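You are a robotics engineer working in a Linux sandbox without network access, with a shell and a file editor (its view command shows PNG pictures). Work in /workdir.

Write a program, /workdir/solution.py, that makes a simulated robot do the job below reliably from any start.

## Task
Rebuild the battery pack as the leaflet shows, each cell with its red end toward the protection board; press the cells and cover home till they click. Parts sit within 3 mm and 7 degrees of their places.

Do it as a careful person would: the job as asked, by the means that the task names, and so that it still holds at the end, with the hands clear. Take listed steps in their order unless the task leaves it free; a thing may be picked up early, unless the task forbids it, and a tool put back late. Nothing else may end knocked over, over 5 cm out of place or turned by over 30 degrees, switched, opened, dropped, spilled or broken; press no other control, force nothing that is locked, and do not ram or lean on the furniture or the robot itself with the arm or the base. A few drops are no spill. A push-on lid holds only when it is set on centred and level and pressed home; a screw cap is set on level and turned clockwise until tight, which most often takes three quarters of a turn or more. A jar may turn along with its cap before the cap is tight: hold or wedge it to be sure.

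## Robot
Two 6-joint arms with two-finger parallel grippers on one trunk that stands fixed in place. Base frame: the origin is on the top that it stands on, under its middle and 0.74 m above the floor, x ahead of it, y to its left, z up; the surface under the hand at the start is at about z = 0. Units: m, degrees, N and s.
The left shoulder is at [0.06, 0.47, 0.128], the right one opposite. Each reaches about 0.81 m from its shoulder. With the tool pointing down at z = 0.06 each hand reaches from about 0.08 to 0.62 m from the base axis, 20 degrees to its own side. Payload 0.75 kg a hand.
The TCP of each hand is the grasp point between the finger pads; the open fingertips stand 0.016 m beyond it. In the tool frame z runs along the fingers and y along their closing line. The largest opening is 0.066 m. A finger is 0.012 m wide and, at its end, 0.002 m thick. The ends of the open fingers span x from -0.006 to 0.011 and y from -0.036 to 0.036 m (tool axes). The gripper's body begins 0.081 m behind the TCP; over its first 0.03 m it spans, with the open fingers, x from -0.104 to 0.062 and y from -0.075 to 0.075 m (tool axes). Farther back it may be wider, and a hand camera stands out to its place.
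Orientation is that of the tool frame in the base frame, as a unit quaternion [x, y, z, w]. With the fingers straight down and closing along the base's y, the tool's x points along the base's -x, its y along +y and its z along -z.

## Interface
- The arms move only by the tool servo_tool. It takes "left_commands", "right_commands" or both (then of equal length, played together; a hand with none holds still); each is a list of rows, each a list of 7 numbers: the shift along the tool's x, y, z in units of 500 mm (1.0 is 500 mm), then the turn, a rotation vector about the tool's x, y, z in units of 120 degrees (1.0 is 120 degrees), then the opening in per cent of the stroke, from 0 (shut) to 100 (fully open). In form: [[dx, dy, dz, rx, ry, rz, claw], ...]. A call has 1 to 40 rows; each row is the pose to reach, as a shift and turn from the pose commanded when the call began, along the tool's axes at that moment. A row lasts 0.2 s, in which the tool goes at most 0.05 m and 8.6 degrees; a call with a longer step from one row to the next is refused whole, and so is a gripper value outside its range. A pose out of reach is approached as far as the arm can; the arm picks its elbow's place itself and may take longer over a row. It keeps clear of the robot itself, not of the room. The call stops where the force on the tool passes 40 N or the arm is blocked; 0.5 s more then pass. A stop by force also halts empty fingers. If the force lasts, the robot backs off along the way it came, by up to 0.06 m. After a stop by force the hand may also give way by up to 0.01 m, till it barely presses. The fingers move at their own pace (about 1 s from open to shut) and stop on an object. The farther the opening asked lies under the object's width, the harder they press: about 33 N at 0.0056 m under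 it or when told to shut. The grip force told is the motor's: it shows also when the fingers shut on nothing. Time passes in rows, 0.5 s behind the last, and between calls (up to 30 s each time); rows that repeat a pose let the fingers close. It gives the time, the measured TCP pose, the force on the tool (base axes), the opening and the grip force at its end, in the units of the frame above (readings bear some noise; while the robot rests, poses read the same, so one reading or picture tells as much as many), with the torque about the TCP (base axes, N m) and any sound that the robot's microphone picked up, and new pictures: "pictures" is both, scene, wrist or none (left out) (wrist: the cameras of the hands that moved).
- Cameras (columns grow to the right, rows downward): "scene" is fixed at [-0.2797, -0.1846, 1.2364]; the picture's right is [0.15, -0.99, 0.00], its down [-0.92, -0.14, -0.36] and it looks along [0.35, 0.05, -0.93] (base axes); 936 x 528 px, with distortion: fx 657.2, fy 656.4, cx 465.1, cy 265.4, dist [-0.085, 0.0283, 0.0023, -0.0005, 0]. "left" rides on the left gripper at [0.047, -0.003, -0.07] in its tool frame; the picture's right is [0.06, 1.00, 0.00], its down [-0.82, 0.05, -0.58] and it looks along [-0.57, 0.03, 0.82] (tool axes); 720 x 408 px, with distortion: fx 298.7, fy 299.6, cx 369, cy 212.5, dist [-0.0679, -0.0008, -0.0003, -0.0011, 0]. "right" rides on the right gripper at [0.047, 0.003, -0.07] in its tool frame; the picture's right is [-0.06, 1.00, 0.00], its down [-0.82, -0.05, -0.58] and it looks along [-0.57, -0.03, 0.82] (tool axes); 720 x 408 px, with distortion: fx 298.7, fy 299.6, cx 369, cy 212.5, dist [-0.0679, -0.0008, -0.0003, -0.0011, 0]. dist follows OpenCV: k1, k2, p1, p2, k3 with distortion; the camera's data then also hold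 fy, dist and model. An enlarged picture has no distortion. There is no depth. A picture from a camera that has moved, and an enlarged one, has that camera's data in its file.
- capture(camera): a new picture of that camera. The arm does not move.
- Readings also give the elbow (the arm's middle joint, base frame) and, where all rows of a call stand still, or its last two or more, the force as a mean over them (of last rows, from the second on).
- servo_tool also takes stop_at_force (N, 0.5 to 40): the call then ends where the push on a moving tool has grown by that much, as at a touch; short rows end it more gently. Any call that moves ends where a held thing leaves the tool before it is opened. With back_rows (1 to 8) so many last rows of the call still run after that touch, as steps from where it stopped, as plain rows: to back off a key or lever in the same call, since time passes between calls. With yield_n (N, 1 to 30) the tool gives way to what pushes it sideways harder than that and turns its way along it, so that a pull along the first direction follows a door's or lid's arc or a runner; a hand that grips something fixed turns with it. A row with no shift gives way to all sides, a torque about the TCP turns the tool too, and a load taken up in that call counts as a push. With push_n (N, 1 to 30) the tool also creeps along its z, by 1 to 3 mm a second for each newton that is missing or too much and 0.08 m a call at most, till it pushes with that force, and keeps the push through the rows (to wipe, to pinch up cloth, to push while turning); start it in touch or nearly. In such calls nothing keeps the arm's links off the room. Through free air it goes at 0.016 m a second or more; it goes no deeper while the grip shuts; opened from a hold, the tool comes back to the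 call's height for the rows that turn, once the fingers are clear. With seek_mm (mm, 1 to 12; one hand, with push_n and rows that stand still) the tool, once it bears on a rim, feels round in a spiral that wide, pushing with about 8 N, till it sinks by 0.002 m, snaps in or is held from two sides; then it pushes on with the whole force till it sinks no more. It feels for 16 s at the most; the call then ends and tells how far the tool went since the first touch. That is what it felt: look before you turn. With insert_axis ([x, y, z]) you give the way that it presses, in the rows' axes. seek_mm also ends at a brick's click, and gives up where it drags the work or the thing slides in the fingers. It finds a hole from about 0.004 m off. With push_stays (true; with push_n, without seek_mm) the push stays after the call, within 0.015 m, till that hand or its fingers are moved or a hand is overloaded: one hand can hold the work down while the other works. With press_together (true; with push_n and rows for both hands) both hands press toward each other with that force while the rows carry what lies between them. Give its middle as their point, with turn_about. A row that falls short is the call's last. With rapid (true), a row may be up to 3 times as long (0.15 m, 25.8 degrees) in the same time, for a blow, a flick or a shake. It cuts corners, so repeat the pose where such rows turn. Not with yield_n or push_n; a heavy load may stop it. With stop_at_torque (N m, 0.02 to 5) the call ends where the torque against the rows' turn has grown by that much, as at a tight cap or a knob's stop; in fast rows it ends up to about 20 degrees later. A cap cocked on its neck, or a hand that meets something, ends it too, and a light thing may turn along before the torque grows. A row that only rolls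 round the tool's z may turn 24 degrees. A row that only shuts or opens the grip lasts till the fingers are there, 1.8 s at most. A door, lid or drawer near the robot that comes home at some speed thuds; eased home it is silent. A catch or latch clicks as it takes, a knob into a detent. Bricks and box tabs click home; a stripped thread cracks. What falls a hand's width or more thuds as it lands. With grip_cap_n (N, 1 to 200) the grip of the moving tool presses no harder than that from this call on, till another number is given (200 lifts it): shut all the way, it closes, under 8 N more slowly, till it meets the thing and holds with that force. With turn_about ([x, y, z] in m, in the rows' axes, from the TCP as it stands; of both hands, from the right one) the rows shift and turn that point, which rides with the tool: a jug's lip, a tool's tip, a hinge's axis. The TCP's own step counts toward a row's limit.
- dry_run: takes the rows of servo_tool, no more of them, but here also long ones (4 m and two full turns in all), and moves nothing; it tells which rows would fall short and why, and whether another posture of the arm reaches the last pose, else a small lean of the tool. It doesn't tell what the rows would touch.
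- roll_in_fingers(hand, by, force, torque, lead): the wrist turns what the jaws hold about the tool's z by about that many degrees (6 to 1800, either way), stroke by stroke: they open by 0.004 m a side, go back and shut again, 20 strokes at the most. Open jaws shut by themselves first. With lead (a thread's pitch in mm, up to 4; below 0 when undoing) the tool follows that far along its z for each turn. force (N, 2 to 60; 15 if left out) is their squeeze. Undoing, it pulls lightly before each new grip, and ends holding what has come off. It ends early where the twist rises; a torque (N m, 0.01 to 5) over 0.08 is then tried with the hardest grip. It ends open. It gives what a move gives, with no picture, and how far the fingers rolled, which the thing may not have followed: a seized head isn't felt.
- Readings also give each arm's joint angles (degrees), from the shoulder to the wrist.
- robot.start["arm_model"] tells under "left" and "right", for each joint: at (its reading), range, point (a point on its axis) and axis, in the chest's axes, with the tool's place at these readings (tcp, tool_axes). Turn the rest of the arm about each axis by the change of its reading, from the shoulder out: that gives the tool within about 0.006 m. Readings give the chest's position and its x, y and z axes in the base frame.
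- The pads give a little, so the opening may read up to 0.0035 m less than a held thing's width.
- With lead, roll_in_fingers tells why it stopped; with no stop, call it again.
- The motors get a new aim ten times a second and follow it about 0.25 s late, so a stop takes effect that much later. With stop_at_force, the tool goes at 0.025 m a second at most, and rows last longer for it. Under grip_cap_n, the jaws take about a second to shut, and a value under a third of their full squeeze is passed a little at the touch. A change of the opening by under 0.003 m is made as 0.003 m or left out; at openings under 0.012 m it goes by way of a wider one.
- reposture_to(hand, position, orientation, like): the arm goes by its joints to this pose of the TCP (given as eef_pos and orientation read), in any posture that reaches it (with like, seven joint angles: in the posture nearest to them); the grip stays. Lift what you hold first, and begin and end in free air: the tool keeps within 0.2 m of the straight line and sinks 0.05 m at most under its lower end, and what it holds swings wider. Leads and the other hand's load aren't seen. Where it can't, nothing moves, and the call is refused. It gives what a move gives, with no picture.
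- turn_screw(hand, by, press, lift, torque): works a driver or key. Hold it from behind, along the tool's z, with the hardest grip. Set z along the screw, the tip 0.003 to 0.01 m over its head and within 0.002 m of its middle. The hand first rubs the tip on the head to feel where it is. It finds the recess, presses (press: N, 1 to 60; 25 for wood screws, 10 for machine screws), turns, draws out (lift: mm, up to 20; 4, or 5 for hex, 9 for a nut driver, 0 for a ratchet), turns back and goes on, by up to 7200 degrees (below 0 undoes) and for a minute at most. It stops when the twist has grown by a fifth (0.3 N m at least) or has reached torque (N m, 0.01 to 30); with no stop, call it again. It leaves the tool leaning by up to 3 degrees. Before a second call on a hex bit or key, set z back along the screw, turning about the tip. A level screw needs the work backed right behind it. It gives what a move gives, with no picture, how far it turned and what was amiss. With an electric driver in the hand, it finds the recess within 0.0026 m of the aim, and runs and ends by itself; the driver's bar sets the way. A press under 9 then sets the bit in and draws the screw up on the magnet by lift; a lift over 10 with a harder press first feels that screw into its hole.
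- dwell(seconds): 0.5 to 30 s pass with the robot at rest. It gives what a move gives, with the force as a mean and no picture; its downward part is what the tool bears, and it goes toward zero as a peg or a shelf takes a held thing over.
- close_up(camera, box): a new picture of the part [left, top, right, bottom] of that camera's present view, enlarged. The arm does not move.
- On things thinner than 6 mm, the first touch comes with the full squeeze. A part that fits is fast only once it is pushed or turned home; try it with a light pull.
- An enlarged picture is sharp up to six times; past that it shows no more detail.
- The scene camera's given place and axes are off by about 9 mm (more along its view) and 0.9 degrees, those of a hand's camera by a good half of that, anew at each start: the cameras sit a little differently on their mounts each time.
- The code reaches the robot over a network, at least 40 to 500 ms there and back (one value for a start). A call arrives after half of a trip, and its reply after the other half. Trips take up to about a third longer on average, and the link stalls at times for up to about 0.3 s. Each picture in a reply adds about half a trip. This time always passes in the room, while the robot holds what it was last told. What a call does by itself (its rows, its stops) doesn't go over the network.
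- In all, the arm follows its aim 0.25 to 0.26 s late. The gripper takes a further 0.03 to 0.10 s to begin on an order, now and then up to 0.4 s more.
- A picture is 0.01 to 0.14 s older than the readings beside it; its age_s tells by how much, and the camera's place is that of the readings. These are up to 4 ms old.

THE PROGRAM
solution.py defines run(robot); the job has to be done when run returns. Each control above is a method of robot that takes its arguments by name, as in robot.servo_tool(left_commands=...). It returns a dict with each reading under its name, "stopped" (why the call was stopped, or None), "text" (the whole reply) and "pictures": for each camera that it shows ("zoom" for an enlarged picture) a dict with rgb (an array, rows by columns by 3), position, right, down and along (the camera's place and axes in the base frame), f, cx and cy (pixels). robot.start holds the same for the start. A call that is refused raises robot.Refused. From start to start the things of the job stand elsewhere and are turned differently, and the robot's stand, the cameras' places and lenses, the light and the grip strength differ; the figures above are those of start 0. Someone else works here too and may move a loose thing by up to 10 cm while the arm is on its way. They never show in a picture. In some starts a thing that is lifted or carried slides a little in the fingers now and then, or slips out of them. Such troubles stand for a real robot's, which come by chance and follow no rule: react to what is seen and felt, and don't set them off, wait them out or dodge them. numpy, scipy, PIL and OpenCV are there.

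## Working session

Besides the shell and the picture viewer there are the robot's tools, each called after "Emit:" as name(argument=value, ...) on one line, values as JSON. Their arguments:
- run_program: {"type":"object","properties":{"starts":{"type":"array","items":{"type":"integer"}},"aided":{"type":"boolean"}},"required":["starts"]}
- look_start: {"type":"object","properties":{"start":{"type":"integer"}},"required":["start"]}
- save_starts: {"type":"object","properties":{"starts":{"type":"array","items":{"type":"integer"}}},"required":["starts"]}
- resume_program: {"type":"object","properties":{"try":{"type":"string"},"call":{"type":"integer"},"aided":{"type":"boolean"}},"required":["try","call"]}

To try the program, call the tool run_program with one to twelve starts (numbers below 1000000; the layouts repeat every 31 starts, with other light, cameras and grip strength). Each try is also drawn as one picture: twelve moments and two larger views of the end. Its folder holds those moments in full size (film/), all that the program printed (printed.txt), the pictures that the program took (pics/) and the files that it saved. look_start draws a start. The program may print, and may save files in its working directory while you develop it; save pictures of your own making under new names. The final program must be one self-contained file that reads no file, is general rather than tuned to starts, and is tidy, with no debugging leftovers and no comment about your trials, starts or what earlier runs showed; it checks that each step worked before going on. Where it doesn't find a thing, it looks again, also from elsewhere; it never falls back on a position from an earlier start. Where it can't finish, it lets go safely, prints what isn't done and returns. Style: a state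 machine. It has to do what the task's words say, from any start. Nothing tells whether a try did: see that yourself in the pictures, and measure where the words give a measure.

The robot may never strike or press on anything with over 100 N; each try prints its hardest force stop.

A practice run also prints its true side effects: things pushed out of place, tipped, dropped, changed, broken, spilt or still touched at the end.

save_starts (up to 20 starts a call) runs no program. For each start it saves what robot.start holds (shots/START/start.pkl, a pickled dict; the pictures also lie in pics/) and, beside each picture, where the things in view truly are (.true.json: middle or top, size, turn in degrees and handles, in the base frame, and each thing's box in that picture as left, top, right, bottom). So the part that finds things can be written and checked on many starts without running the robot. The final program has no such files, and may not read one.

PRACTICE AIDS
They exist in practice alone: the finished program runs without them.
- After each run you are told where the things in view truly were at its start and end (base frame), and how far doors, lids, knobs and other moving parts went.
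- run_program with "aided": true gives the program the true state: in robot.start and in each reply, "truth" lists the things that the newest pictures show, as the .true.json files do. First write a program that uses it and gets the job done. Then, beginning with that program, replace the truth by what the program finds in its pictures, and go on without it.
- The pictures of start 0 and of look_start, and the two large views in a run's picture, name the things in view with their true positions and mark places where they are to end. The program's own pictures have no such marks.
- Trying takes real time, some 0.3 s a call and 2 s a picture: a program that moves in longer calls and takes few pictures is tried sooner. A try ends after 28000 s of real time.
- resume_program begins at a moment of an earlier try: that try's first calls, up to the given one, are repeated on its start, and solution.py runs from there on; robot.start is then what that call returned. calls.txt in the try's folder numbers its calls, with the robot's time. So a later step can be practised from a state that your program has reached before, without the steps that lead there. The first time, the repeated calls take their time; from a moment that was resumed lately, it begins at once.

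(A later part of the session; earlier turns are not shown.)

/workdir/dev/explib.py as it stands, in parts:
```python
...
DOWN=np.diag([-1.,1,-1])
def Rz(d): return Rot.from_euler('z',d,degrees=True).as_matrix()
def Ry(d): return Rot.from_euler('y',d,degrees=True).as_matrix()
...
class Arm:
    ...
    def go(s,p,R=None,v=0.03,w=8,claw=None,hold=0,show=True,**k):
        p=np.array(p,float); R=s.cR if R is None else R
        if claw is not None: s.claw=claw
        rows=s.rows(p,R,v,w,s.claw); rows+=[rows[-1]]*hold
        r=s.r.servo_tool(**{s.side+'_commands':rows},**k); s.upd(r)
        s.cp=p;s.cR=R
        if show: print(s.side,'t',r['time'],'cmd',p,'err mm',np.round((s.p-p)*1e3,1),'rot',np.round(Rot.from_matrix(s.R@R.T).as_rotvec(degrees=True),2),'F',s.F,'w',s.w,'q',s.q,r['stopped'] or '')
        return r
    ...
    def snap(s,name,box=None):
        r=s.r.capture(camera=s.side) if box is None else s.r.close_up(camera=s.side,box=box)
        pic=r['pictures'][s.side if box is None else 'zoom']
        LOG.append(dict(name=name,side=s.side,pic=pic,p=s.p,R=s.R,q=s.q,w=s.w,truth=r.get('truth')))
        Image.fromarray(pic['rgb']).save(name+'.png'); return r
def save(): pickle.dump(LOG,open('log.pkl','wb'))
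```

Emit:
run_program(starts=[5])

```text
start 5: the program ran to its end; ended at 75 s after 67 calls; force stops 0; side effects: none; picture: runs/004_start5/film.png
truly, at the start (base frame, m): green protection board middle [0.235, -0.303, 0.01], turned 136.0 degrees; green cell middle [0.151, 0.1, 0.015], turned -90.0 degrees; green cell middle [0.151, 0.0, 0.015], turned 90.0 degrees; green cell middle [0.117, -0.086, 0.014], turned -80.0 degrees; green cell middle [0.135, -0.186, 0.014], turned -25.0 degrees; green cell middle [0.233, 0.13, 0.015], turned 90.0 degrees; green cell middle [0.326, 0.132, 0.014], turned -141.0 degrees; battery cover middle [0.321, -0.07, 0.014], turned -90.0 degrees; yellow cloth middle [0.346, 0.347, 0.023], its own corners [[0.367, 0.235, 0.005], [0.377, 0.349, 0.005], [0.267, 0.422, 0.005], [0.401, 0.314, 0.005]], 21% lying open; grey tray middle [0.338, 0.325, 0.02], turned -90.0 degrees; battery leaflet middle [0.479, -0.055, 0.133], turned -87.0 degrees; battery shell middle [0.233, -0.05, 0.019], turned -90.0 degrees; beige kit board middle [0.233, -0.05, 0.006], turned -90.0 degrees
truly, at the end (base frame, m): green protection board middle [0.235, -0.303, 0.01], turned 136.0 degrees; green cell middle [0.151, 0.1, 0.015], turned -90.0 degrees; green cell middle [0.151, 0.0, 0.015], turned 90.0 degrees; green cell middle [0.117, -0.086, 0.014], turned -80.0 degrees; green cell middle [0.135, -0.186, 0.014], turned -25.0 degrees; green cell middle [0.233, 0.13, 0.015], turned 90.0 degrees; green cell middle [0.326, 0.132, 0.014], turned -141.0 degrees; battery cover middle [0.321, -0.07, 0.014], turned -90.0 degrees; yellow cloth middle [0.346, 0.347, 0.023], its own corners [[0.367, 0.235, 0.005], [0.377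, 0.349, 0.005], [0.267, 0.422, 0.005], [0.401, 0.314, 0.005]], 21% lying open; battery leaflet middle [0.479, -0.055, 0.133], turned -87.0 degrees; battery shell middle [0.233, -0.05, 0.019], turned -90.0 degrees; grey tray middle [0.338, 0.325, 0.02], turned -90.0 degrees; beige kit board middle [0.233, -0.05, 0.006], turned -90.0 degrees
0.24  0.08] F [ 1.8  1.6 -1.8] w 0.0177 q [ 63.   12.7   0.  107.4  -0.4  61.  -26.9] 
right t 52.4 cmd [ 0.233 -0.132  0.064] err mm [ 0.2 -1.2 -5.1] rot [-1.21  0.24  0.08] F [ 0.8  1.7 -2.4] w 0.0177 q [ 63.   12.5   0.  107.4  -0.4  61.3 -26.9] 
right t 53.4 cmd [ 0.233 -0.132  0.065] err mm [ 0.3 -1.3 -5.8] rot [-1.21  0.24  0.08] F [ 1.4  2.9 -2.2] w 0.0177 q [ 63.   12.5   0.  107.4  -0.4  61.4 -26.9] 
right t 54.4 cmd [ 0.233 -0.132  0.066] err mm [ 0.3 -1.2 -6.2] rot [-1.21  0.24  0.08] F [ 1.5  1.8 -3. ] w 0.0177 q [ 62.9  12.3   0.  107.4  -0.4  61.4 -26.9] 
right t 55.4 cmd [ 0.233 -0.132  0.065] err mm [ 0.4 -1.  -5. ] rot [-1.05  0.24  0.08] F [ 2.   2.1 -1.6] w 0.0177 q [ 62.9  12.3   0.  107.4  -0.4  61.4 -26.9] 
right t 56.4 cmd [ 0.233 -0.132  0.064] err mm [ 0.7 -0.7 -4. ] rot [-1.05  0.08  0.16] F [ 2.6  4.5 -1.3] w 0.0177 q [ 62.9  12.3   0.  107.4  -0.4  61.2 -26.9] 
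right t 57.3 cmd [ 0.233 -0.132  0.063] err mm [ 0.7 -0.7 -3. ] rot [-0.89  0.08  0.  ] F [ 1.8  4.5 -1.8] w 0.0177 q [ 62.9  12.3   0.  107.4  -0.4  61.2 -26.9] 
right t 58.3 cmd [ 0.233 -0.132  0.062] err mm [ 1.2  0.  -2. ] rot [-0.65  0.    0.08] F [ 1.7  3.7 -0.2] w 0.0177 q [ 62.9  12.3   0.  107.5  -0.4  60.9 -27. ] 
right t 59.3 cmd [ 0.233 -0.132  0.061] err mm [ 1.5  0.4 -1. ] rot [-0.49 -0.16  0.16] F [1.2 3.8 0.6] w 0.0177 q [ 62.9  12.3   0.  107.5  -0.4  60.7 -27. ] 
right t 60.2 cmd [ 0.233 -0.132  0.06 ] err mm [ 1.9  1.5 -0.1] rot [-0.32 -0.32  0.08] F [1.1 2.7 0.7] w 0.0177 q [ 62.9  12.3   0.  107.5  -0.4  60.4 -27. ] 
right t 61.2 cmd [ 0.233 -0.132  0.059] err mm [ 1.7  1.1 -0.2] rot [-0.16 -0.32  0.08] F [0.9 3.7 1.9] w 0.0177 q [ 62.9  12.3   0.  107.8  -0.4  60.1 -27. ] 
right t 62.2 cmd [ 0.233 -0.132  0.058] err mm [1.7 1.  0.7] rot [-0.16 -0.32  0.08] F [0.8 2.2 1.5] w 0.0177 q [ 62.9  12.3   0.  107.8  -0.4  60.1 -27. ] 
right t 65.5 cmd [ 0.235 -0.13   0.1  ] err mm [-1.3 -3.6 -7.9] rot [-1.26  0.34  0.57] F [-0.1  0.8 -2.7] w 0.066 q [ 62.9   9.7   0.  104.3  -0.4  67.3  62.4] 
right t 68.7 cmd [ 0.235 -0.05   0.06 ] err mm [ 3.8 -4.8 -1.1] rot [-0.49 -0.32  0.4 ] F [-2.  -5.8  0.1] w 0.066 q [ 66.9  24.2   0.   89.   -0.5  67.  156.7] 
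right t 72.4 cmd [ 0.25 -0.05  0.2 ] err mm [ -3.3   1.3 -12.5] rot [-1.83  0.11 -0.23] F [-1.1 -1.2 -4.5] w 0.066 q [66.4 21.9  0.  67.5 -0.6 92.4 66.6] 
right t 73.8 cmd [ 0.3  -0.1   0.25] err mm [-3.1  3.2 -4.5] rot [-0.47  0.42  0.03] F [1.8 7.7 3.1] w 0.066 q [ 65.6  10.2   0.   75.7 -18.   86.3  65.4]
```

```bash
cd /workdir; head -62 runs/004_start5/printed.txt | cut -c1-170; cat > dev/mont.py <<'E'
import sys
from PIL import Image
def mont(files,out='/workdir/dev/a.png',cols=2,scale=1.0):
    ims=[Image.open(f) if isinstance(f,str) else Image.fromarray(f) for f in files]
    ims=[i.resize((int(i.width*scale),int(i.height*scale)),Image.LANCZOS) for i in ims]
    w=max(i.width for i in ims);h=max(i.height for i in ims)
    W=Image.new('RGB',(w*cols,h*((len(ims)+cols-1)//cols)))
    for k,i in enumerate(ims): W.paste(i,((k%cols)*w,(k//cols)*h))
    W.save(out)
if __name__=='__main__':
    mont(sys.argv[3:],cols=int(sys.argv[1]),scale=float(sys.argv[2]))
E
cd runs/004_start5; python3 ../../dev/mont.py 2 1 a0.png a0z.png a1z.png a2z.png a2zz.png a3z.png a5z.png a6z.png
```

```text
[ 0.3079 -0.2833  0.3077] [[-0.9999 -0.0021 -0.016 ]
 [-0.0019  0.9999 -0.012 ]
 [ 0.016  -0.012  -0.9998]]
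right t 0.9 cmd [ 0.3079 -0.2833  0.3077] err mm [-0.1  0.   0. ] rot [ 0.11  0.   -0.  ] F [-0.8  0.4  0.6] w 0.066 q [ 36.9  -6.8   0.   82.4   0.1 105.5  36.8] 
time: 0.9
left_eef_pos: [0.3946, 0.469, 0.2022]
left_orientation: [0.0, 1.0, 0.001, -0.01]
left_ft_force: [0.9, -0.1, 0.2]
left_mean force: [0.83, 0.03, 0.03]
left_moment: [-0.04, 0.02, -0.01]
left_gripper_width: 0.066
left_finger_force: 0.1
left_joint angles: [0.2, -3.7, 0.0, 99.4, -0.1, 85.5, 0.2]
left_elbow: [0.1, 0.47, 0.431]
right_eef_pos: [0.3078, -0.2833, 0.3077]
right_orientation: [-0.001, 1.0, -0.005, -0.008]
right_ft_force: [-0.8, 0.4, 0.6]
right_mean force: [0.1, 0.53, 0.6]
right_moment: [-0.06, 0.05, -0.04]
right_gripper_width: 0.066
right_finger_force: 0.0
right_joint angles: [36.9, -6.8, 0.0, 82.4, 0.1, 105.5, 36.8]
right_elbow: [0.0791, -0.4558, 0.4328]
right joints allow a turn about the tool's z of: [130.0, -210.0]
chest position: [-0.0, -0.0, 0.128]
chest axes: [[1.0, 0.0, 0.0], [0.0, 1.0, 0.0], [0.0, 0.0, 1.0]]
right t 2.9 cmd [ 0.2  -0.25  0.2 ] err mm [ 0.8 -1.7  0.7] rot [-0.11  0.    0.  ] F [3.5 3.3 2.5] w 0.066 q [ 57.2 -18.4   0.  114.3   0.   84.2  57.1] 
right t 5.1 cmd [ 0.235 -0.05   0.16 ] err mm [-0.6 -4.7 -0.8] rot [-0.57  0.    0.  ] F [-1.9 -6.7 -2.8] w 0.066 q [67.3 19.   0.  77.4 -0.2 84.1 67.3] 
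right t 7.5 cmd [ 0.235 -0.05   0.16 ] err mm [-1.6 -2.3 -0.8] rot [-0.83 -0.55 -0.09] F [-5.1 -7.2 -2.1] w 0.066 q [60.3 26.   0.  68.7 16.5 95.7 60.6] 
right t 9.6 cmd [ 0.235 -0.13   0.1  ] err mm [ 1.3  2.  -4.8] rot [-0.79  0.04  0.14] F [ 2.9  6.3 -0.8] w 0.066 q [54.6 17.2  0.  95.2 16.  80.6 50.2] 
right t 14.0 cmd [ 0.235 -0.13   0.1  ] err mm [ 3.3 -0.4 -3.2] rot [-0.73  0.08 -0.89] F [ 3.9  6.2 -1.1] w 0.066 q [ 62.4   9.8   0.  103.2  -0.3  67.8 -26.7] 
right t 15.7 cmd [ 0.235 -0.13   0.06 ] err mm [3.6 0.7 3.5] rot [ 0.08 -0.41 -0.49] F [0.8 1.2 2. ] w 0.066 q [ 62.5  12.2   0.  106.8  -0.4  60.8 -26.8] 
right t 18.8 cmd [ 0.235 -0.13   0.06 ] err mm [3.5 0.2 1.8] rot [-0.08 -0.41 -0.32] F [ 0.5 -0.2  0.6] w 0.0177 q [ 62.5  12.4   0.  106.9  -0.4  60.6 -27. ] 
right t 20.3 cmd [ 0.2355 -0.13    0.06  ] err mm [3.1 0.4 1.5] rot [-0.   -0.32 -0.16] F [0.1 1.5 1.9] w 0.0177 q [ 62.5  12.4   0.  107.   -0.4  60.5 -27.1] 
right t 21.3 cmd [ 0.236 -0.13   0.06 ] err mm [2.6 0.3 1.4] rot [-0.   -0.32 -0.16] F [0.2 0.5 1.8] w 0.0177 q [ 62.5  12.4   0.  107.   -0.4  60.5 -27.1] 
right t 22.3 cmd [ 0.2365 -0.13    0.06  ] err mm [1.9 0.3 1. ] rot [-0.   -0.32 -0.16] F [-0.2  0.   1.4] w 0.0177 q [ 62.5  12.4   0.  107.   -0.4  60.5 -27.1] 
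right t 23.3 cmd [ 0.237 -0.13   0.06 ] err mm [ 1.  -0.2  1. ] rot [-0.24 -0.24 -0.16] F [-2.3 -2.3  0.4] w 0.0177 q [ 62.5  12.4   0.  107.   -0.4  60.7 -27.2] 
right t 24.4 cmd [ 0.238 -0.13   0.06 ] err mm [ 0.  -0.2  0.9] rot [-0.32 -0.32  0.16] F [-2.  -2.7  1.3] w 0.0177 q [ 62.5  12.5   0.  107.   -0.4  60.7 -27.4] 
right t 25.4 cmd [ 0.239 -0.13   0.06 ] err mm [-0.6 -1.   0.8] rot [-0.4  -0.24  0.08] F [-2.4 -3.   0.3] w 0.0177 q [ 62.4  12.5   0.  107.   -0.4  60.9 -27.5] 
right t 26.3 cmd [ 0.24 -0.13  0.06] err mm [ 0.3 -1.7  0.8] rot [-0.4  -0.24  0.08] F [-0.9 -0.3  0.6] w 0.0177 q [ 62.1  12.5   0.  106.9  -0.4  60.9 -27.8] 
right t 27.3 cmd [ 0.241 -0.13   0.06 ] err mm [-0.4 -1.8  0.3] rot [-0.49 -0.16  0.08] F [-3.2 -3.6  0.4] w 0.0177 q [ 62.1  12.6   0.  106.9  -0.4  60.8 -27.9] 
right t 28.3 cmd [ 0.24 -0.13  0.06] err mm [ 0.8 -1.7  0.3] rot [-0.49 -0.16  0.08] F [-2.7 -2.4  0.5] w 0.0177 q [ 62.1  12.6   0.  106.9  -0.4  60.8 -27.9] 
right t 29.2 cmd [ 0.239 -0.13   0.06 ] err mm [ 1.8 -1.7  0.3] rot [-0.49 -0.16  0.08] F [-2.3 -2.7  0. ] w 0.0177 q [ 62.1  12.6   0.  106.9  -0.4  60.8 -27.9] 
right t 30.2 cmd [ 0.238 -0.13   0.06 ] err mm [ 2.9 -1.7  0.3] rot [-0.4  -0.24  0.08] F [ 0.2 -0.3  0.6] w 0.0177 q [ 62.1  12.6   0.  106.9  -0.4  60.8 -27.9] 
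right t 31.2 cmd [ 0.237 -0.13   0.06 ] err mm [ 3.9 -1.7  0.3] rot [-0.4  -0.24  0.08] F [-0.5 -1.3  0.5] w 0.0177 q [ 62.1  12.6   0.  106.9  -0.4  60.8 -27.9] 
right t 32.1 cmd [ 0.236 -0.13   0.06 ] err mm [ 4.9 -1.6  0.3] rot [-0.4  -0.24  0.08] F [1.6 2.2 0.9] w 0.0177 q [ 62.1  12.6   0.  106.9  -0.4  60.8 -27.9] 
right t 33.1 cmd [ 0.235 -0.13   0.06 ] err mm [ 4.2 -0.4  0.1] rot [-0.32 -0.32  0.16] F [1.7 1.7 0.4] w 0.0177 q [ 62.4  12.6   0.  106.9  -0.4  60.6 -27.6] 
right t 34.1 cmd [ 0.234 -0.13   0.06 ] err mm [ 4.6  0.  -0.1] rot [-0.16 -0.32  0.16] F [1.7 1.9 1.6] w 0.0177 q [ 62.5  12.6   0.  107.   -0.4  60.5 -27.5] 
right t 35.0 cmd [ 0.233 -0.13   0.06 ] err mm [ 4.8 -0.4 -0.6] rot [-0.4  -0.24  0.08] F [2.9 3.9 0.8] w 0.0177 q [ 62.6  12.6   0.  107.1  -0.4  60.5 -27.4] 
right t 36.0 cmd [ 0.233 -0.129  0.06 ] err mm [ 4.1 -1.2 -0.7] rot [-0.4  -0.24  0.08] F [2.  1.3 0.1] w 0.0177 q [ 62.7  12.6   0.  107.2  -0.4  60.6 -27.3] 
right t 37.0 cmd [ 0.233 -0.128  0.06 ] err mm [ 3.1 -2.2 -0.9] rot [-0.57 -0.08  0.08] F [ 0.2 -0.9 -0.5] w 0.0177 q [ 62.8  12.6   0.  107.2  -0.4  60.6 -27.1] 
right t 37.9 cmd [ 0.233 -0.127  0.06 ] err mm [ 2.5 -4.2 -0.8] rot [-0.65  0.    0.16] F [-1.9 -4.7 -1. ] w 0.0177 q [ 62.8  12.6   0.  107.2  -0.4  60.9 -27.1] 
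right t 38.9 cmd [ 0.233 -0.126  0.06 ] err mm [ 2.5 -5.  -0.7] rot [-0.65  0.    0.16] F [-2.  -3.9  0. ] w 0.0177 q [ 62.8  12.6   0.  107.1  -0.4  61.  -27.1] 
right t 39.8 cmd [ 0.233 -0.125  0.06 ] err mm [ 1.8 -5.3 -0.6] rot [-0.65  0.    0.16] F [-1.9 -5.   0. ] w 0.0177 q [ 63.   12.6   0.  107.1  -0.4  61.  -26.9] 
right t 40.8 cmd [ 0.233 -0.124  0.06 ] err mm [ 1.9 -5.2 -0.5] rot [-0.57 -0.08  0.16] F [-2.5 -5.5 -0.2] w 0.0177 q [ 63.   12.7   0.  106.9  -0.4  61.  -26.9] 
right t 41.8 cmd [ 0.233 -0.125  0.06 ] err mm [ 1.9 -4.  -0.4] rot [-0.57 -0.08  0.16] F [-1.8 -4.1 -0.6] w 0.0177 q [ 63.   12.8   0.  106.8  -0.4  61.  -26.9] 
right t 42.8 cmd [ 0.233 -0.126  0.06 ] err mm [ 2.3 -2.5 -0.2] rot [-0.57 -0.08  0.08] F [-0.7 -1.9  0.5] w 0.0177 q [ 63.   12.8   0.  106.8  -0.4  60.9 -26.9] 
right t 43.7 cmd [ 0.233 -0.127  0.06 ] err mm [ 2.3 -1.5 -0.2] rot [-0.57 -0.08  0.08] F [-0.8  0.2 -0.7] w 0.0177 q [ 63.   12.8   0.  106.8  -0.4  60.9 -26.9] 
right t 44.7 cmd [ 0.233 -0.128  0.06 ] err mm [ 2.3 -0.5 -0.2] rot [-0.57 -0.08  0.08] F [ 1.3  1.2 -0.2] w 0.0177 q [ 63.   12.8   0.  106.8  -0.4  60.9 -26.9] 
right t 45.7 cmd [ 0.233 -0.129  0.06 ] err mm [ 2.1  0.5 -0.7] rot [-0.49 -0.16  0.08] F [1.7 3.7 0.1] w 0.0177 q [ 63.   12.8   0.  106.9  -0.4  60.7 -26.9] 
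right t 46.7 cmd [ 0.233 -0.13   0.06 ] err mm [ 1.8  0.9 -1.8] rot [-0.57 -0.08  0.08] F [ 1.9  5.3 -0.1] w 0.0177 q [ 63.   12.8   0.  107.1  -0.4  60.7 -26.9] 
right t 47.7 cmd [ 0.233 -0.131  0.06 ] err mm [ 1.2  0.7 -2.3] rot [-0.65  0.    0.08] F [2.3 5.2 0.3] w 0.0177 q [ 63.   12.7   0.  107.3  -0.4  60.7 -26.9] 
```

View /workdir/dev/a.png

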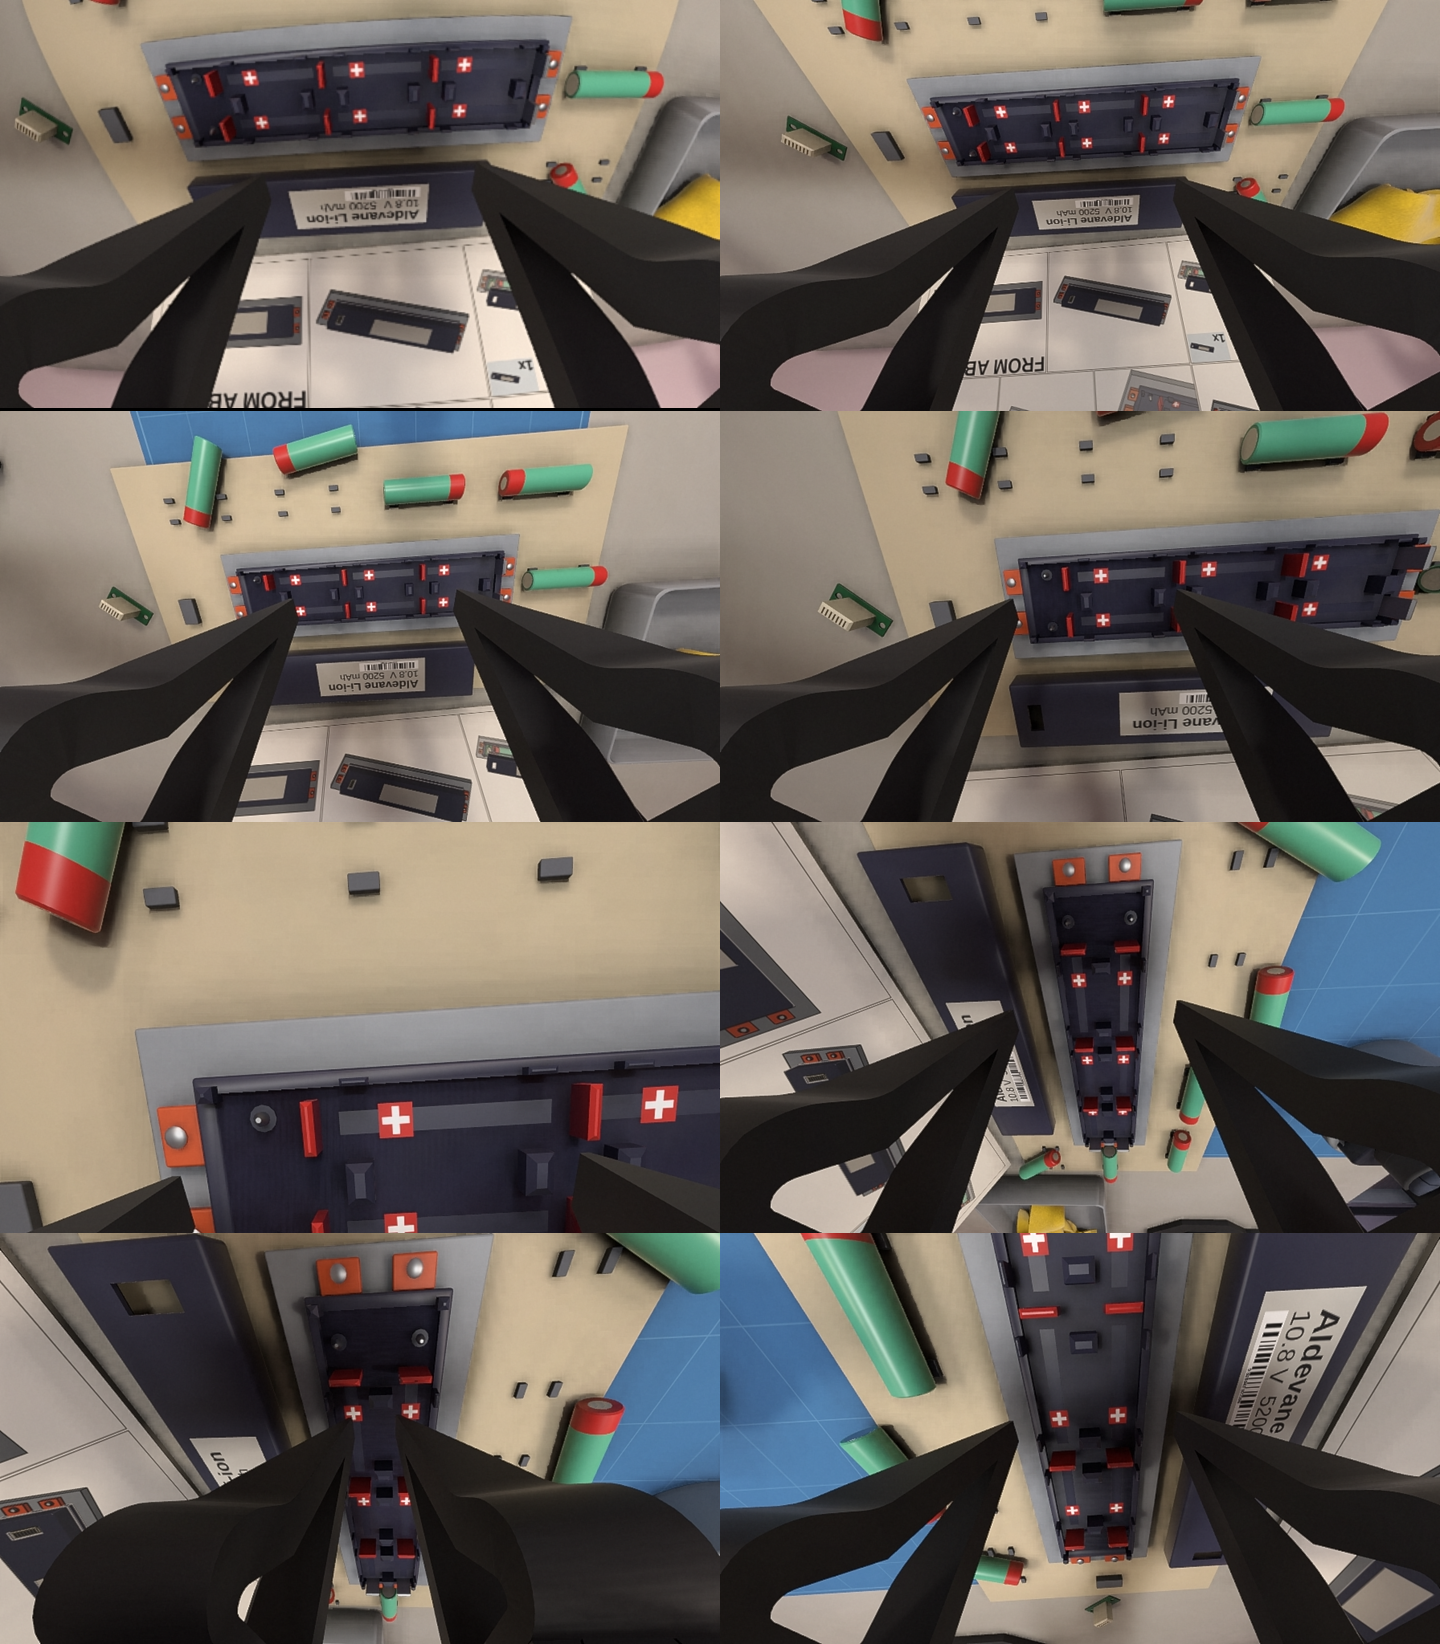

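```bash
cd /workdir; cat >> dev/explib.py <<'E'
CAMP=np.array([0.047,0.003,-0.07]); CAMA=np.array([-0.57,-0.03,0.82])
def aim(A,pt,R,dist,ray=(-0.35,0,0.94)):
    ray=np.array(ray)/np.linalg.norm(ray)
    p=np.array(pt)-R@(CAMP+ray*dist)
    A.go(p,R,show=False); A.go(A.cp+p-A.p,R,hold=1)
E
cat dev/explib.py > solution.py; cat >> solution.py <<'E'
def run(robot):
    A=Arm(robot,'right')
    for n,b in dict(l3=[515,85,595,135],l4=[560,70,640,120],l2=[455,110,535,160]).items():
        r=robot.close_up(camera='scene',box=b); Image.fromarray(r['pictures']['zoom']['rgb']).save(n+'.png')
    A.go([0.2,-0.25,0.2],DOWN)
    k=0
    def shots():
        nonlocal k
        A.snap(f'b{k}',[0,0,720,408]); A.snap(f'b{k}z',[200,30,520,210]); k+=1
    for y in (-0.15,-0.05,0.05):
        aim(A,[0.233,y,0.015],Ry(20)@DOWN,0.15); shots()
    for y in (0.05,-0.05,-0.15):
        aim(A,[0.233,y,0.015],Ry(-20)@DOWN,0.15); shots()
    A.go([0.233,-0.15,0.1],DOWN)
    for y in (-0.15,-0.05,0.05):
        aim(A,[0.233,y,0.015],Rz(90)@Ry(-10)@DOWN,0.15); shots()
    A.go([0.233,-0.05,0.1],DOWN)
    for y in (-0.05,-0.15):
        aim(A,[0.233,y,0.015],Rz(-80)@Ry(0)@DOWN,0.15); shots()
    A.go([0.233,-0.15,0.12],DOWN)
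    aim(A,[0.321,-0.15,0.02],Ry(10)@DOWN,0.16); shots()
    aim(A,[0.321,0.0,0.02],Ry(10)@DOWN,0.16); shots()
    A.go([0.233,-0.2,0.12],DOWN)
    for a,t in ((0,20),(46,0),(136,0),(90,-20)):
        aim(A,[0.235,-0.303,0.01],Rz(a)@Ry(t)@DOWN,0.14); shots()
    save()
E
```

```text
(no output)
```

Emit:
run_program(starts=[5])

```text
start 5: the program ran to its end; ended at 89 s after 76 calls; force stops 0; side effects: none; picture: runs/005_start5/film.png
truly, at the start (base frame, m): green protection board middle [0.235, -0.303, 0.01], turned 136.0 degrees; green cell middle [0.151, 0.1, 0.015], turned -90.0 degrees; green cell middle [0.151, 0.0, 0.015], turned 90.0 degrees; green cell middle [0.117, -0.086, 0.014], turned -80.0 degrees; green cell middle [0.135, -0.186, 0.014], turned -25.0 degrees; green cell middle [0.233, 0.13, 0.015], turned 90.0 degrees; green cell middle [0.326, 0.132, 0.014], turned -141.0 degrees; battery cover middle [0.321, -0.07, 0.014], turned -90.0 degrees; yellow cloth middle [0.346, 0.347, 0.023], its own corners [[0.367, 0.235, 0.005], [0.377, 0.349, 0.005], [0.267, 0.422, 0.005], [0.401, 0.314, 0.005]], 21% lying open; grey tray middle [0.338, 0.325, 0.02], turned -90.0 degrees; battery leaflet middle [0.479, -0.055, 0.133], turned -87.0 degrees; battery shell middle [0.233, -0.05, 0.019], turned -90.0 degrees; beige kit board middle [0.233, -0.05, 0.006], turned -90.0 degrees
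truly, at the end (base frame, m): green protection board middle [0.235, -0.303, 0.01], turned 136.0 degrees; green cell middle [0.151, 0.1, 0.015], turned -90.0 degrees; green cell middle [0.151, 0.0, 0.015], turned 90.0 degrees; green cell middle [0.117, -0.086, 0.014], turned -80.0 degrees; green cell middle [0.135, -0.186, 0.014], turned -25.0 degrees; green cell middle [0.233, 0.13, 0.015], turned 90.0 degrees; green cell middle [0.326, 0.132, 0.014], turned -141.0 degrees; battery cover middle [0.321, -0.07, 0.014], turned -90.0 degrees; yellow cloth middle [0.346, 0.347, 0.023], its own corners [[0.367, 0.235, 0.005], [0.377, 0.349, 0.005], [0.267, 0.422, 0.005], [0.401, 0.314, 0.005]], 21% lying open; grey tray middle [0.338, 0.325, 0.02], turned -90.0 degrees; battery shell middle [0.233, -0.05, 0.019], turned -90.0 degrees; beige kit board middle [0.233, -0.05, 0.006], turned -90.0 degrees; battery leaflet middle [0.517, -0.04, 0.133], turned -85.0 degrees
 58.8  75.7] 
right t 29.5 cmd [ 0.233 -0.15   0.1  ] err mm [ 27.2  -2.2 -14. ] rot [-0.34  9.52 -0.11] F [-3.5 -4.7 -0.1] w 0.066 q [ 53.9  12.4   0.  102.3   7.9  71.4  50.9] 
right t 34.1 cmd [ 0.2117 -0.1698  0.1015] err mm [ 31.9   0.2 -14.4] rot [-0.14  9.88 -0.2 ] F [ 3.8  4.1 -0.1] w 0.066 q [ 50.8   3.8   0.  114.5  15.8  61.1 -45.8] 
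right t 38.3 cmd [ 0.2098 -0.0622  0.0981] err mm [ 28.2  -2.1 -19.8] rot [-0.96 10.2  -0.25] F [ 3.3  2.4 -2. ] w 0.066 q [ 60.4  19.3   0.   94.1  14.7  64.4 -34.7] 
right t 42.3 cmd [0.2109 0.0373 0.1014] err mm [ 27.4  -4.5 -28.3] rot [-1.93 10.5   0.02] F [ 1.   0.5 -3.7] w 0.066 q [ 65.7  37.    0.   65.3  13.2  74.9 -26.6] 
right t 46.8 cmd [ 0.233 -0.05   0.1  ] err mm [ 26.9   0.4 -23.7] rot [-0.8   9.98  0.69] F [ 4.2  7.7 -0.3] w 0.066 q [61.  29.   0.  78.1  8.5 78.7 58.2] 
right t 51.4 cmd [ 0.2002 -0.0448  0.0988] err mm [ 31.8  -1.4 -17.1] rot [-1.02  9.84  0.09] F [ 4.6  7.1 -0.1] w 0.066 q [ 64.2  26.8   0.   80.7   8.7  77.8 141.9] 
right t 55.2 cmd [ 0.2048 -0.1484  0.102 ] err mm [ 30.3   1.2 -11.8] rot [-0.54  9.89 -0.07] F [ 3.7  4.8 -1.2] w 0.066 q [ 57.2  10.6   0.  104.1   8.5  71.3 134. ] 
right t 59.5 cmd [ 0.233 -0.15   0.12 ] err mm [ 27.9  -2.6 -15.8] rot [-0.57  9.87  0.  ] F [-3.8 -4.6  0. ] w 0.066 q [ 53.6  11.4   0.  100.    7.9  75.2  51. ] 
right t 62.4 cmd [ 0.3028 -0.1489  0.1303] err mm [ 32.   -7.3 -37.3] rot [-1.02 10.73  0.2 ] F [ 1.2  0.6 -3.2] w 0.066 q [42.6 25.8  0.  82.2 13.1 88.4 40.2] 
right t 66.9 cmd [0.2984 0.0016 0.1317] err mm [ 32.9  -3.5 -39.1] rot [-1.26 10.28  0.11] F [ 9.7 11.4  0.5] w 0.066 q [ 54.2  57.8   0.   24.   16.7 110.6  58.3] 
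right t 70.5 cmd [ 0.233 -0.2    0.12 ] err mm [ 32.1  -1.2 -17.3] rot [-0.34 10.44  0.  ] F [4.3 5.  0.2] w 0.066 q [ 48.2   5.5   0.  108.4   8.   73.5  45.3] 
right t 73.2 cmd [ 0.2297 -0.3081  0.083 ] err mm [ 29.   -1.3 -14.6] rot [ 0.11  9.91 -0.02] F [ 5.7  1.9 -1.3] w 0.066 q [ 28.2   7.1   0.  119.   13.9  81.   22.7] 
right t 77.8 cmd [ 0.2123 -0.3059  0.0863] err mm [ 29.7  -1.7 -10.8] rot [0.31 9.86 0.23] F [ 4.3  2.2 -0.4] w 0.066 q [ 36.7  -8.1   0.  130.6   6.7  65.4 -12.7] 
right t 83.2 cmd [ 0.2198 -0.3017  0.0872] err mm [ 26.5  -0.6 -15.5] rot [-0.03 10.04 -0.12] F [ 2.7  0.4 -2.5] w 0.066 q [  37.2   -6.2    0.   129.4    6.6   65.  -102. ] 
right t 87.7 cmd [ 0.2147 -0.3268  0.0821] err mm [ 28.5   0.4 -10.3] rot [0.35 9.46 0.1 ] F [ 5.2  1.6 -1. ] w 0.066 q [ 19.1 -14.1   0.  140.3  26.3  58.7 -84.2]
```

```bash
cd /workdir/runs/005_start5; head -7 printed.txt | cut -c1-190; python3 ../../dev/mont.py 3 0.66 l2.png l3.png l4.png film/03*.png film/04*.png film/09*.png
```

```text
right t 4.0 cmd [ 0.2  -0.25  0.2 ] err mm [ 2.4 -1.5 -0.8] rot [-0.11 -0.11  0.23] F [2.7 4.  1.7] w 0.066 q [ 57.  -18.2   0.  114.5  -0.1  83.8  56.8] 
right t 7.2 cmd [ 0.2556 -0.1486  0.0831] err mm [-3.3 -3.5  0.3] rot [-0.41 -0.42  0.31] F [-5.4 -4.2 -0.1] w 0.066 q [50.9 16.1  0.  99.2 15.1 78.2 45.8] 
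right t 11.1 cmd [ 0.2539 -0.0494  0.0839] err mm [-0.8 -2.4 -0.4] rot [-0.54 -0.3   0.21] F [-4.  -7.  -0.7] w 0.066 q [58.2 31.1  0.  74.9 16.4 85.4 55.1] 
right t 15.0 cmd [0.2456 0.0485 0.0847] err mm [  7.3  -1.4 -10.1] rot [-1.28 -0.08 -0.01] F [ 6.2 10.8  0. ] w 0.066 q [ 63.4  56.8   0.   29.3  17.6 103.5  66.3] 
right t 18.8 cmd [0.1887 0.0477 0.0904] err mm [ 30.4  -1.5 -22.1] rot [-1.51  9.9  -0.03] F [ 2. 12.  0.] w 0.066 q [ 76.6  40.5   0.   59.6 -10.3  79.1  78.1] 
right t 22.9 cmd [ 0.18   -0.054   0.0974] err mm [ 28.2  -1.6 -17.2] rot [-1.44  9.79  0.21] F [ 1.5  2.  -3.1] w 0.066 q [ 74.9  19.5   0.   92.8 -11.   66.7  78.6] 
right t 26.9 cmd [ 0.1772 -0.1573  0.0898] err mm [31.6  1.8 -4.3] rot [-0.38  9.67  0.17] F [ 1.9  4.4 -0.6] w 0.066 q [ 70.3   2.4   0.  116.2 -11.5  58.8  75.7] 
```

View /workdir/dev/a.png

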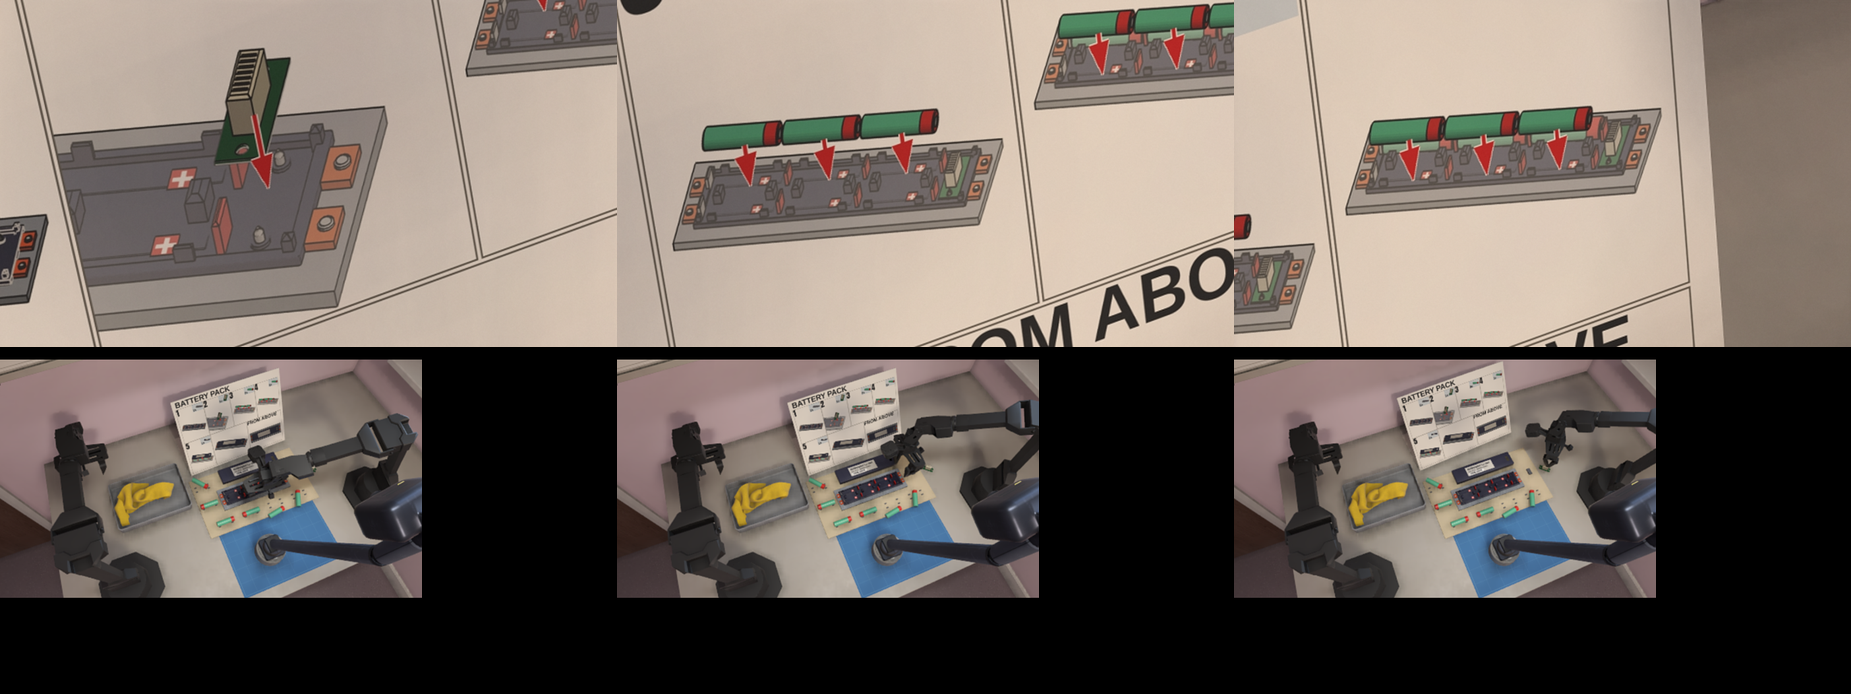

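```bash
cd /workdir/runs/005_start5; python3 ../../dev/mont.py 2 1 b0z.png b1z.png b2z.png b6z.png b11z.png b13z.png b14z.png b15z.png
```

```text
(no output)
```

View /workdir/dev/a.png

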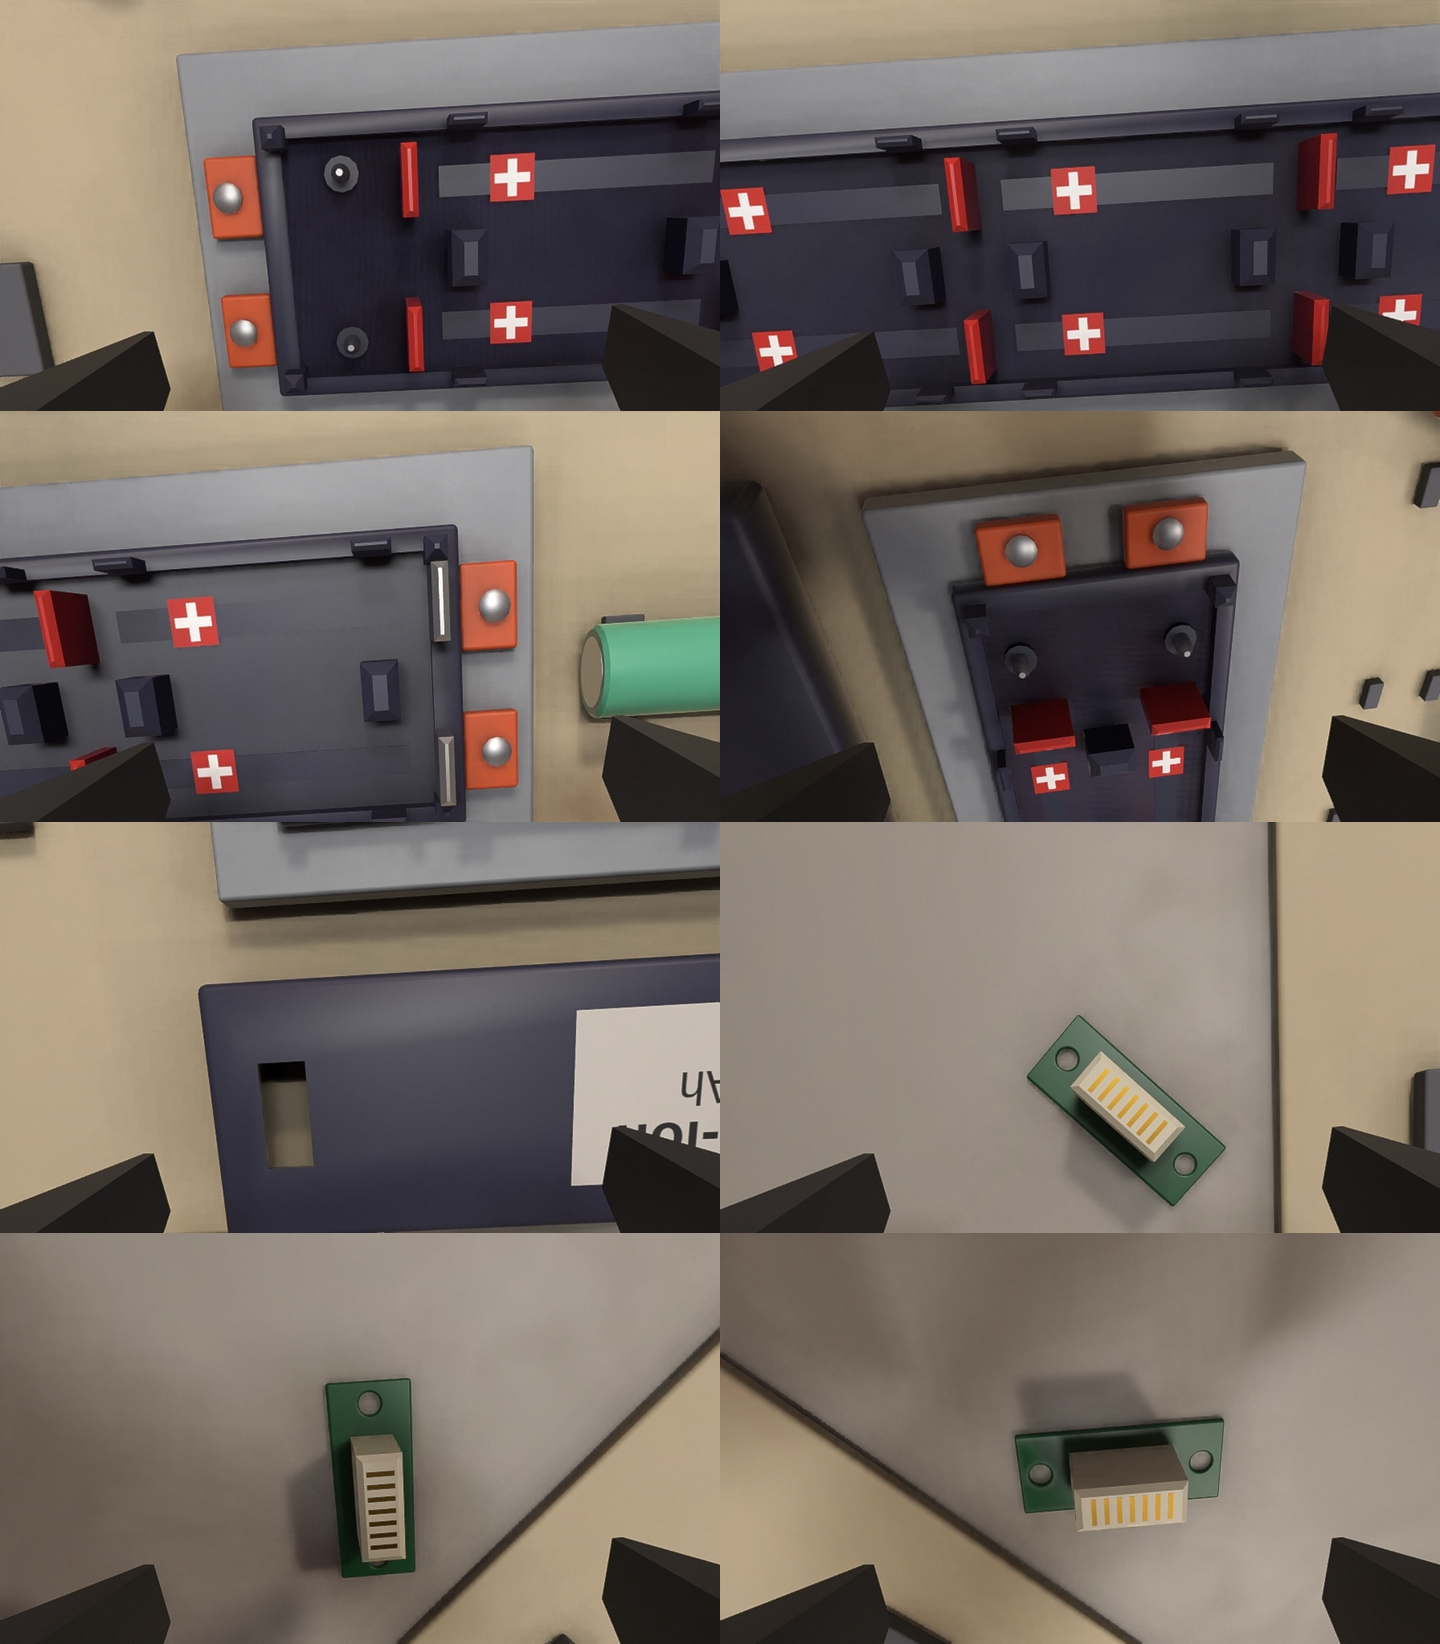

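```bash
cd /workdir; cat > dev/geo1.py <<'E'
import pickle,numpy as np,cv2,sys
from scipy.spatial.transform import Rotation as Rot
from scipy.optimize import least_squares
from scipy import ndimage as ndi
np.set_printoptions(precision=2,suppress=True,linewidth=160)
L=pickle.load(open('runs/005_start5/log.pkl','rb'))+pickle.load(open('runs/004_start5/log.pkl','rb'))
# shell frame: X toward pcb (base -y), Y base +x ; mm
RS=np.array([[0,1,0],[-1,0,0],[0,0,1.]]); TS=np.array([233,-50,0.])
def campose(p):
    R=np.c_[p['right'],p['down'],p['along']]; u,s,v=np.linalg.svd(R); R=u@v
    return RS.T@R, RS.T@(np.array(p['position'])*1e3-TS)
def proj(p,R,t,X):
    c=(X-t)@R; return np.c_[c[:,0]/c[:,2]*p['f']+p['cx'],c[:,1]/c[:,2]*p['f']+p['cy']]
def crosses(rgb):
    f=rgb.astype(float); red=(f[...,0]>1.8*f[...,1])&(f[...,0]>1.8*f[...,2])&(f[...,0]>70)&(f[...,1]<1.5*f[...,2]+5)
    red=ndi.binary_closing(red,iterations=1)
    lab,n=ndi.label(ndi.binary_fill_holes(red)); out=[]
    for i,sl in enumerate(ndi.find_objects(lab)):
        m=lab[sl]==i+1; g=f[sl][...,1]; w=np.clip(g-np.percentile(g[m],25)-20,0,None)*m
        if m.sum()>60 and 0.15<(w>60).sum()/m.sum()<0.5 and g[m].max()>180:
            y,x=ndi.center_of_mass(w); out.append([x+sl[1].start,y+sl[0].start])
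    return np.array(out)
if __name__=='__main__':
  for e in L:
    p=e['pic']
    if 'dist' in p: continue
    c=crosses(p['rgb']); R,t=campose(p)
    if len(c)==0: continue
    d=np.c_[(c[:,0]-p['cx'])/p['f'],(c[:,1]-p['cy'])/p['f'],np.ones(len(c))]@R.T
    X=t+d*((13-t[2])/d[:,2])[:,None]
    print(e['name'],p['f'],p['cx'],p['cy'],len(c),X[np.argsort(X[:,0])][:,:2].round(0).tolist())
E
python3 dev/geo1.py
```

```text
b0 228.0 373.7 216.9 5 [[-75.0, -14.0], [-74.0, 18.0], [-2.0, -14.0], [-1.0, 18.0], [73.0, -14.0]]
b0z 638.8 380.1 413.3 2 [[73.0, -14.0], [73.0, 19.0]]
b1 228.0 373.7 216.9 1 [[-67.0, -13.0]]
b1z 638.8 380.1 413.3 4 [[-67.0, -13.0], [8.0, 20.0], [8.0, -12.0], [85.0, -12.0]]
b2 228.0 373.7 216.9 2 [[102.0, 26.0], [104.0, -8.0]]
b2z 638.8 380.1 413.3 2 [[-56.0, 23.0], [-55.0, -10.0]]
b6z 638.8 380.1 413.3 2 [[63.0, -19.0], [64.0, 13.0]]
b7 228.0 373.7 216.9 1 [[-1.0, 16.0]]
b7z 638.8 380.1 413.3 2 [[-2.0, -18.0], [-1.0, 16.0]]
b8 228.0 373.7 216.9 1 [[-67.0, 17.0]]
b8z 638.8 380.1 413.3 1 [[-67.0, 17.0]]
b9 228.0 373.7 216.9 1 [[-58.0, 18.0]]
b10 228.0 373.7 216.9 1 [[82.0, 16.0]]
b10z 638.8 380.1 413.3 2 [[82.0, 16.0], [82.0, -17.0]]
b11 228.0 373.7 216.9 2 [[-78.0, 10.0], [-3.0, 10.0]]
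b12 228.0 373.7 216.9 1 [[94.0, 13.0]]
a2z 228.0 373.7 216.9 3 [[-71.0, -13.0], [-70.0, 19.0], [76.0, 20.0]]
a2zz 556.8 377.8 425.6 2 [[2.0, -12.0], [76.0, -12.0]]
a4z 228.0 373.7 216.9 1 [[69.0, -15.0]]
a6z 228.0 373.7 216.9 1 [[17.0, -15.0]]
```

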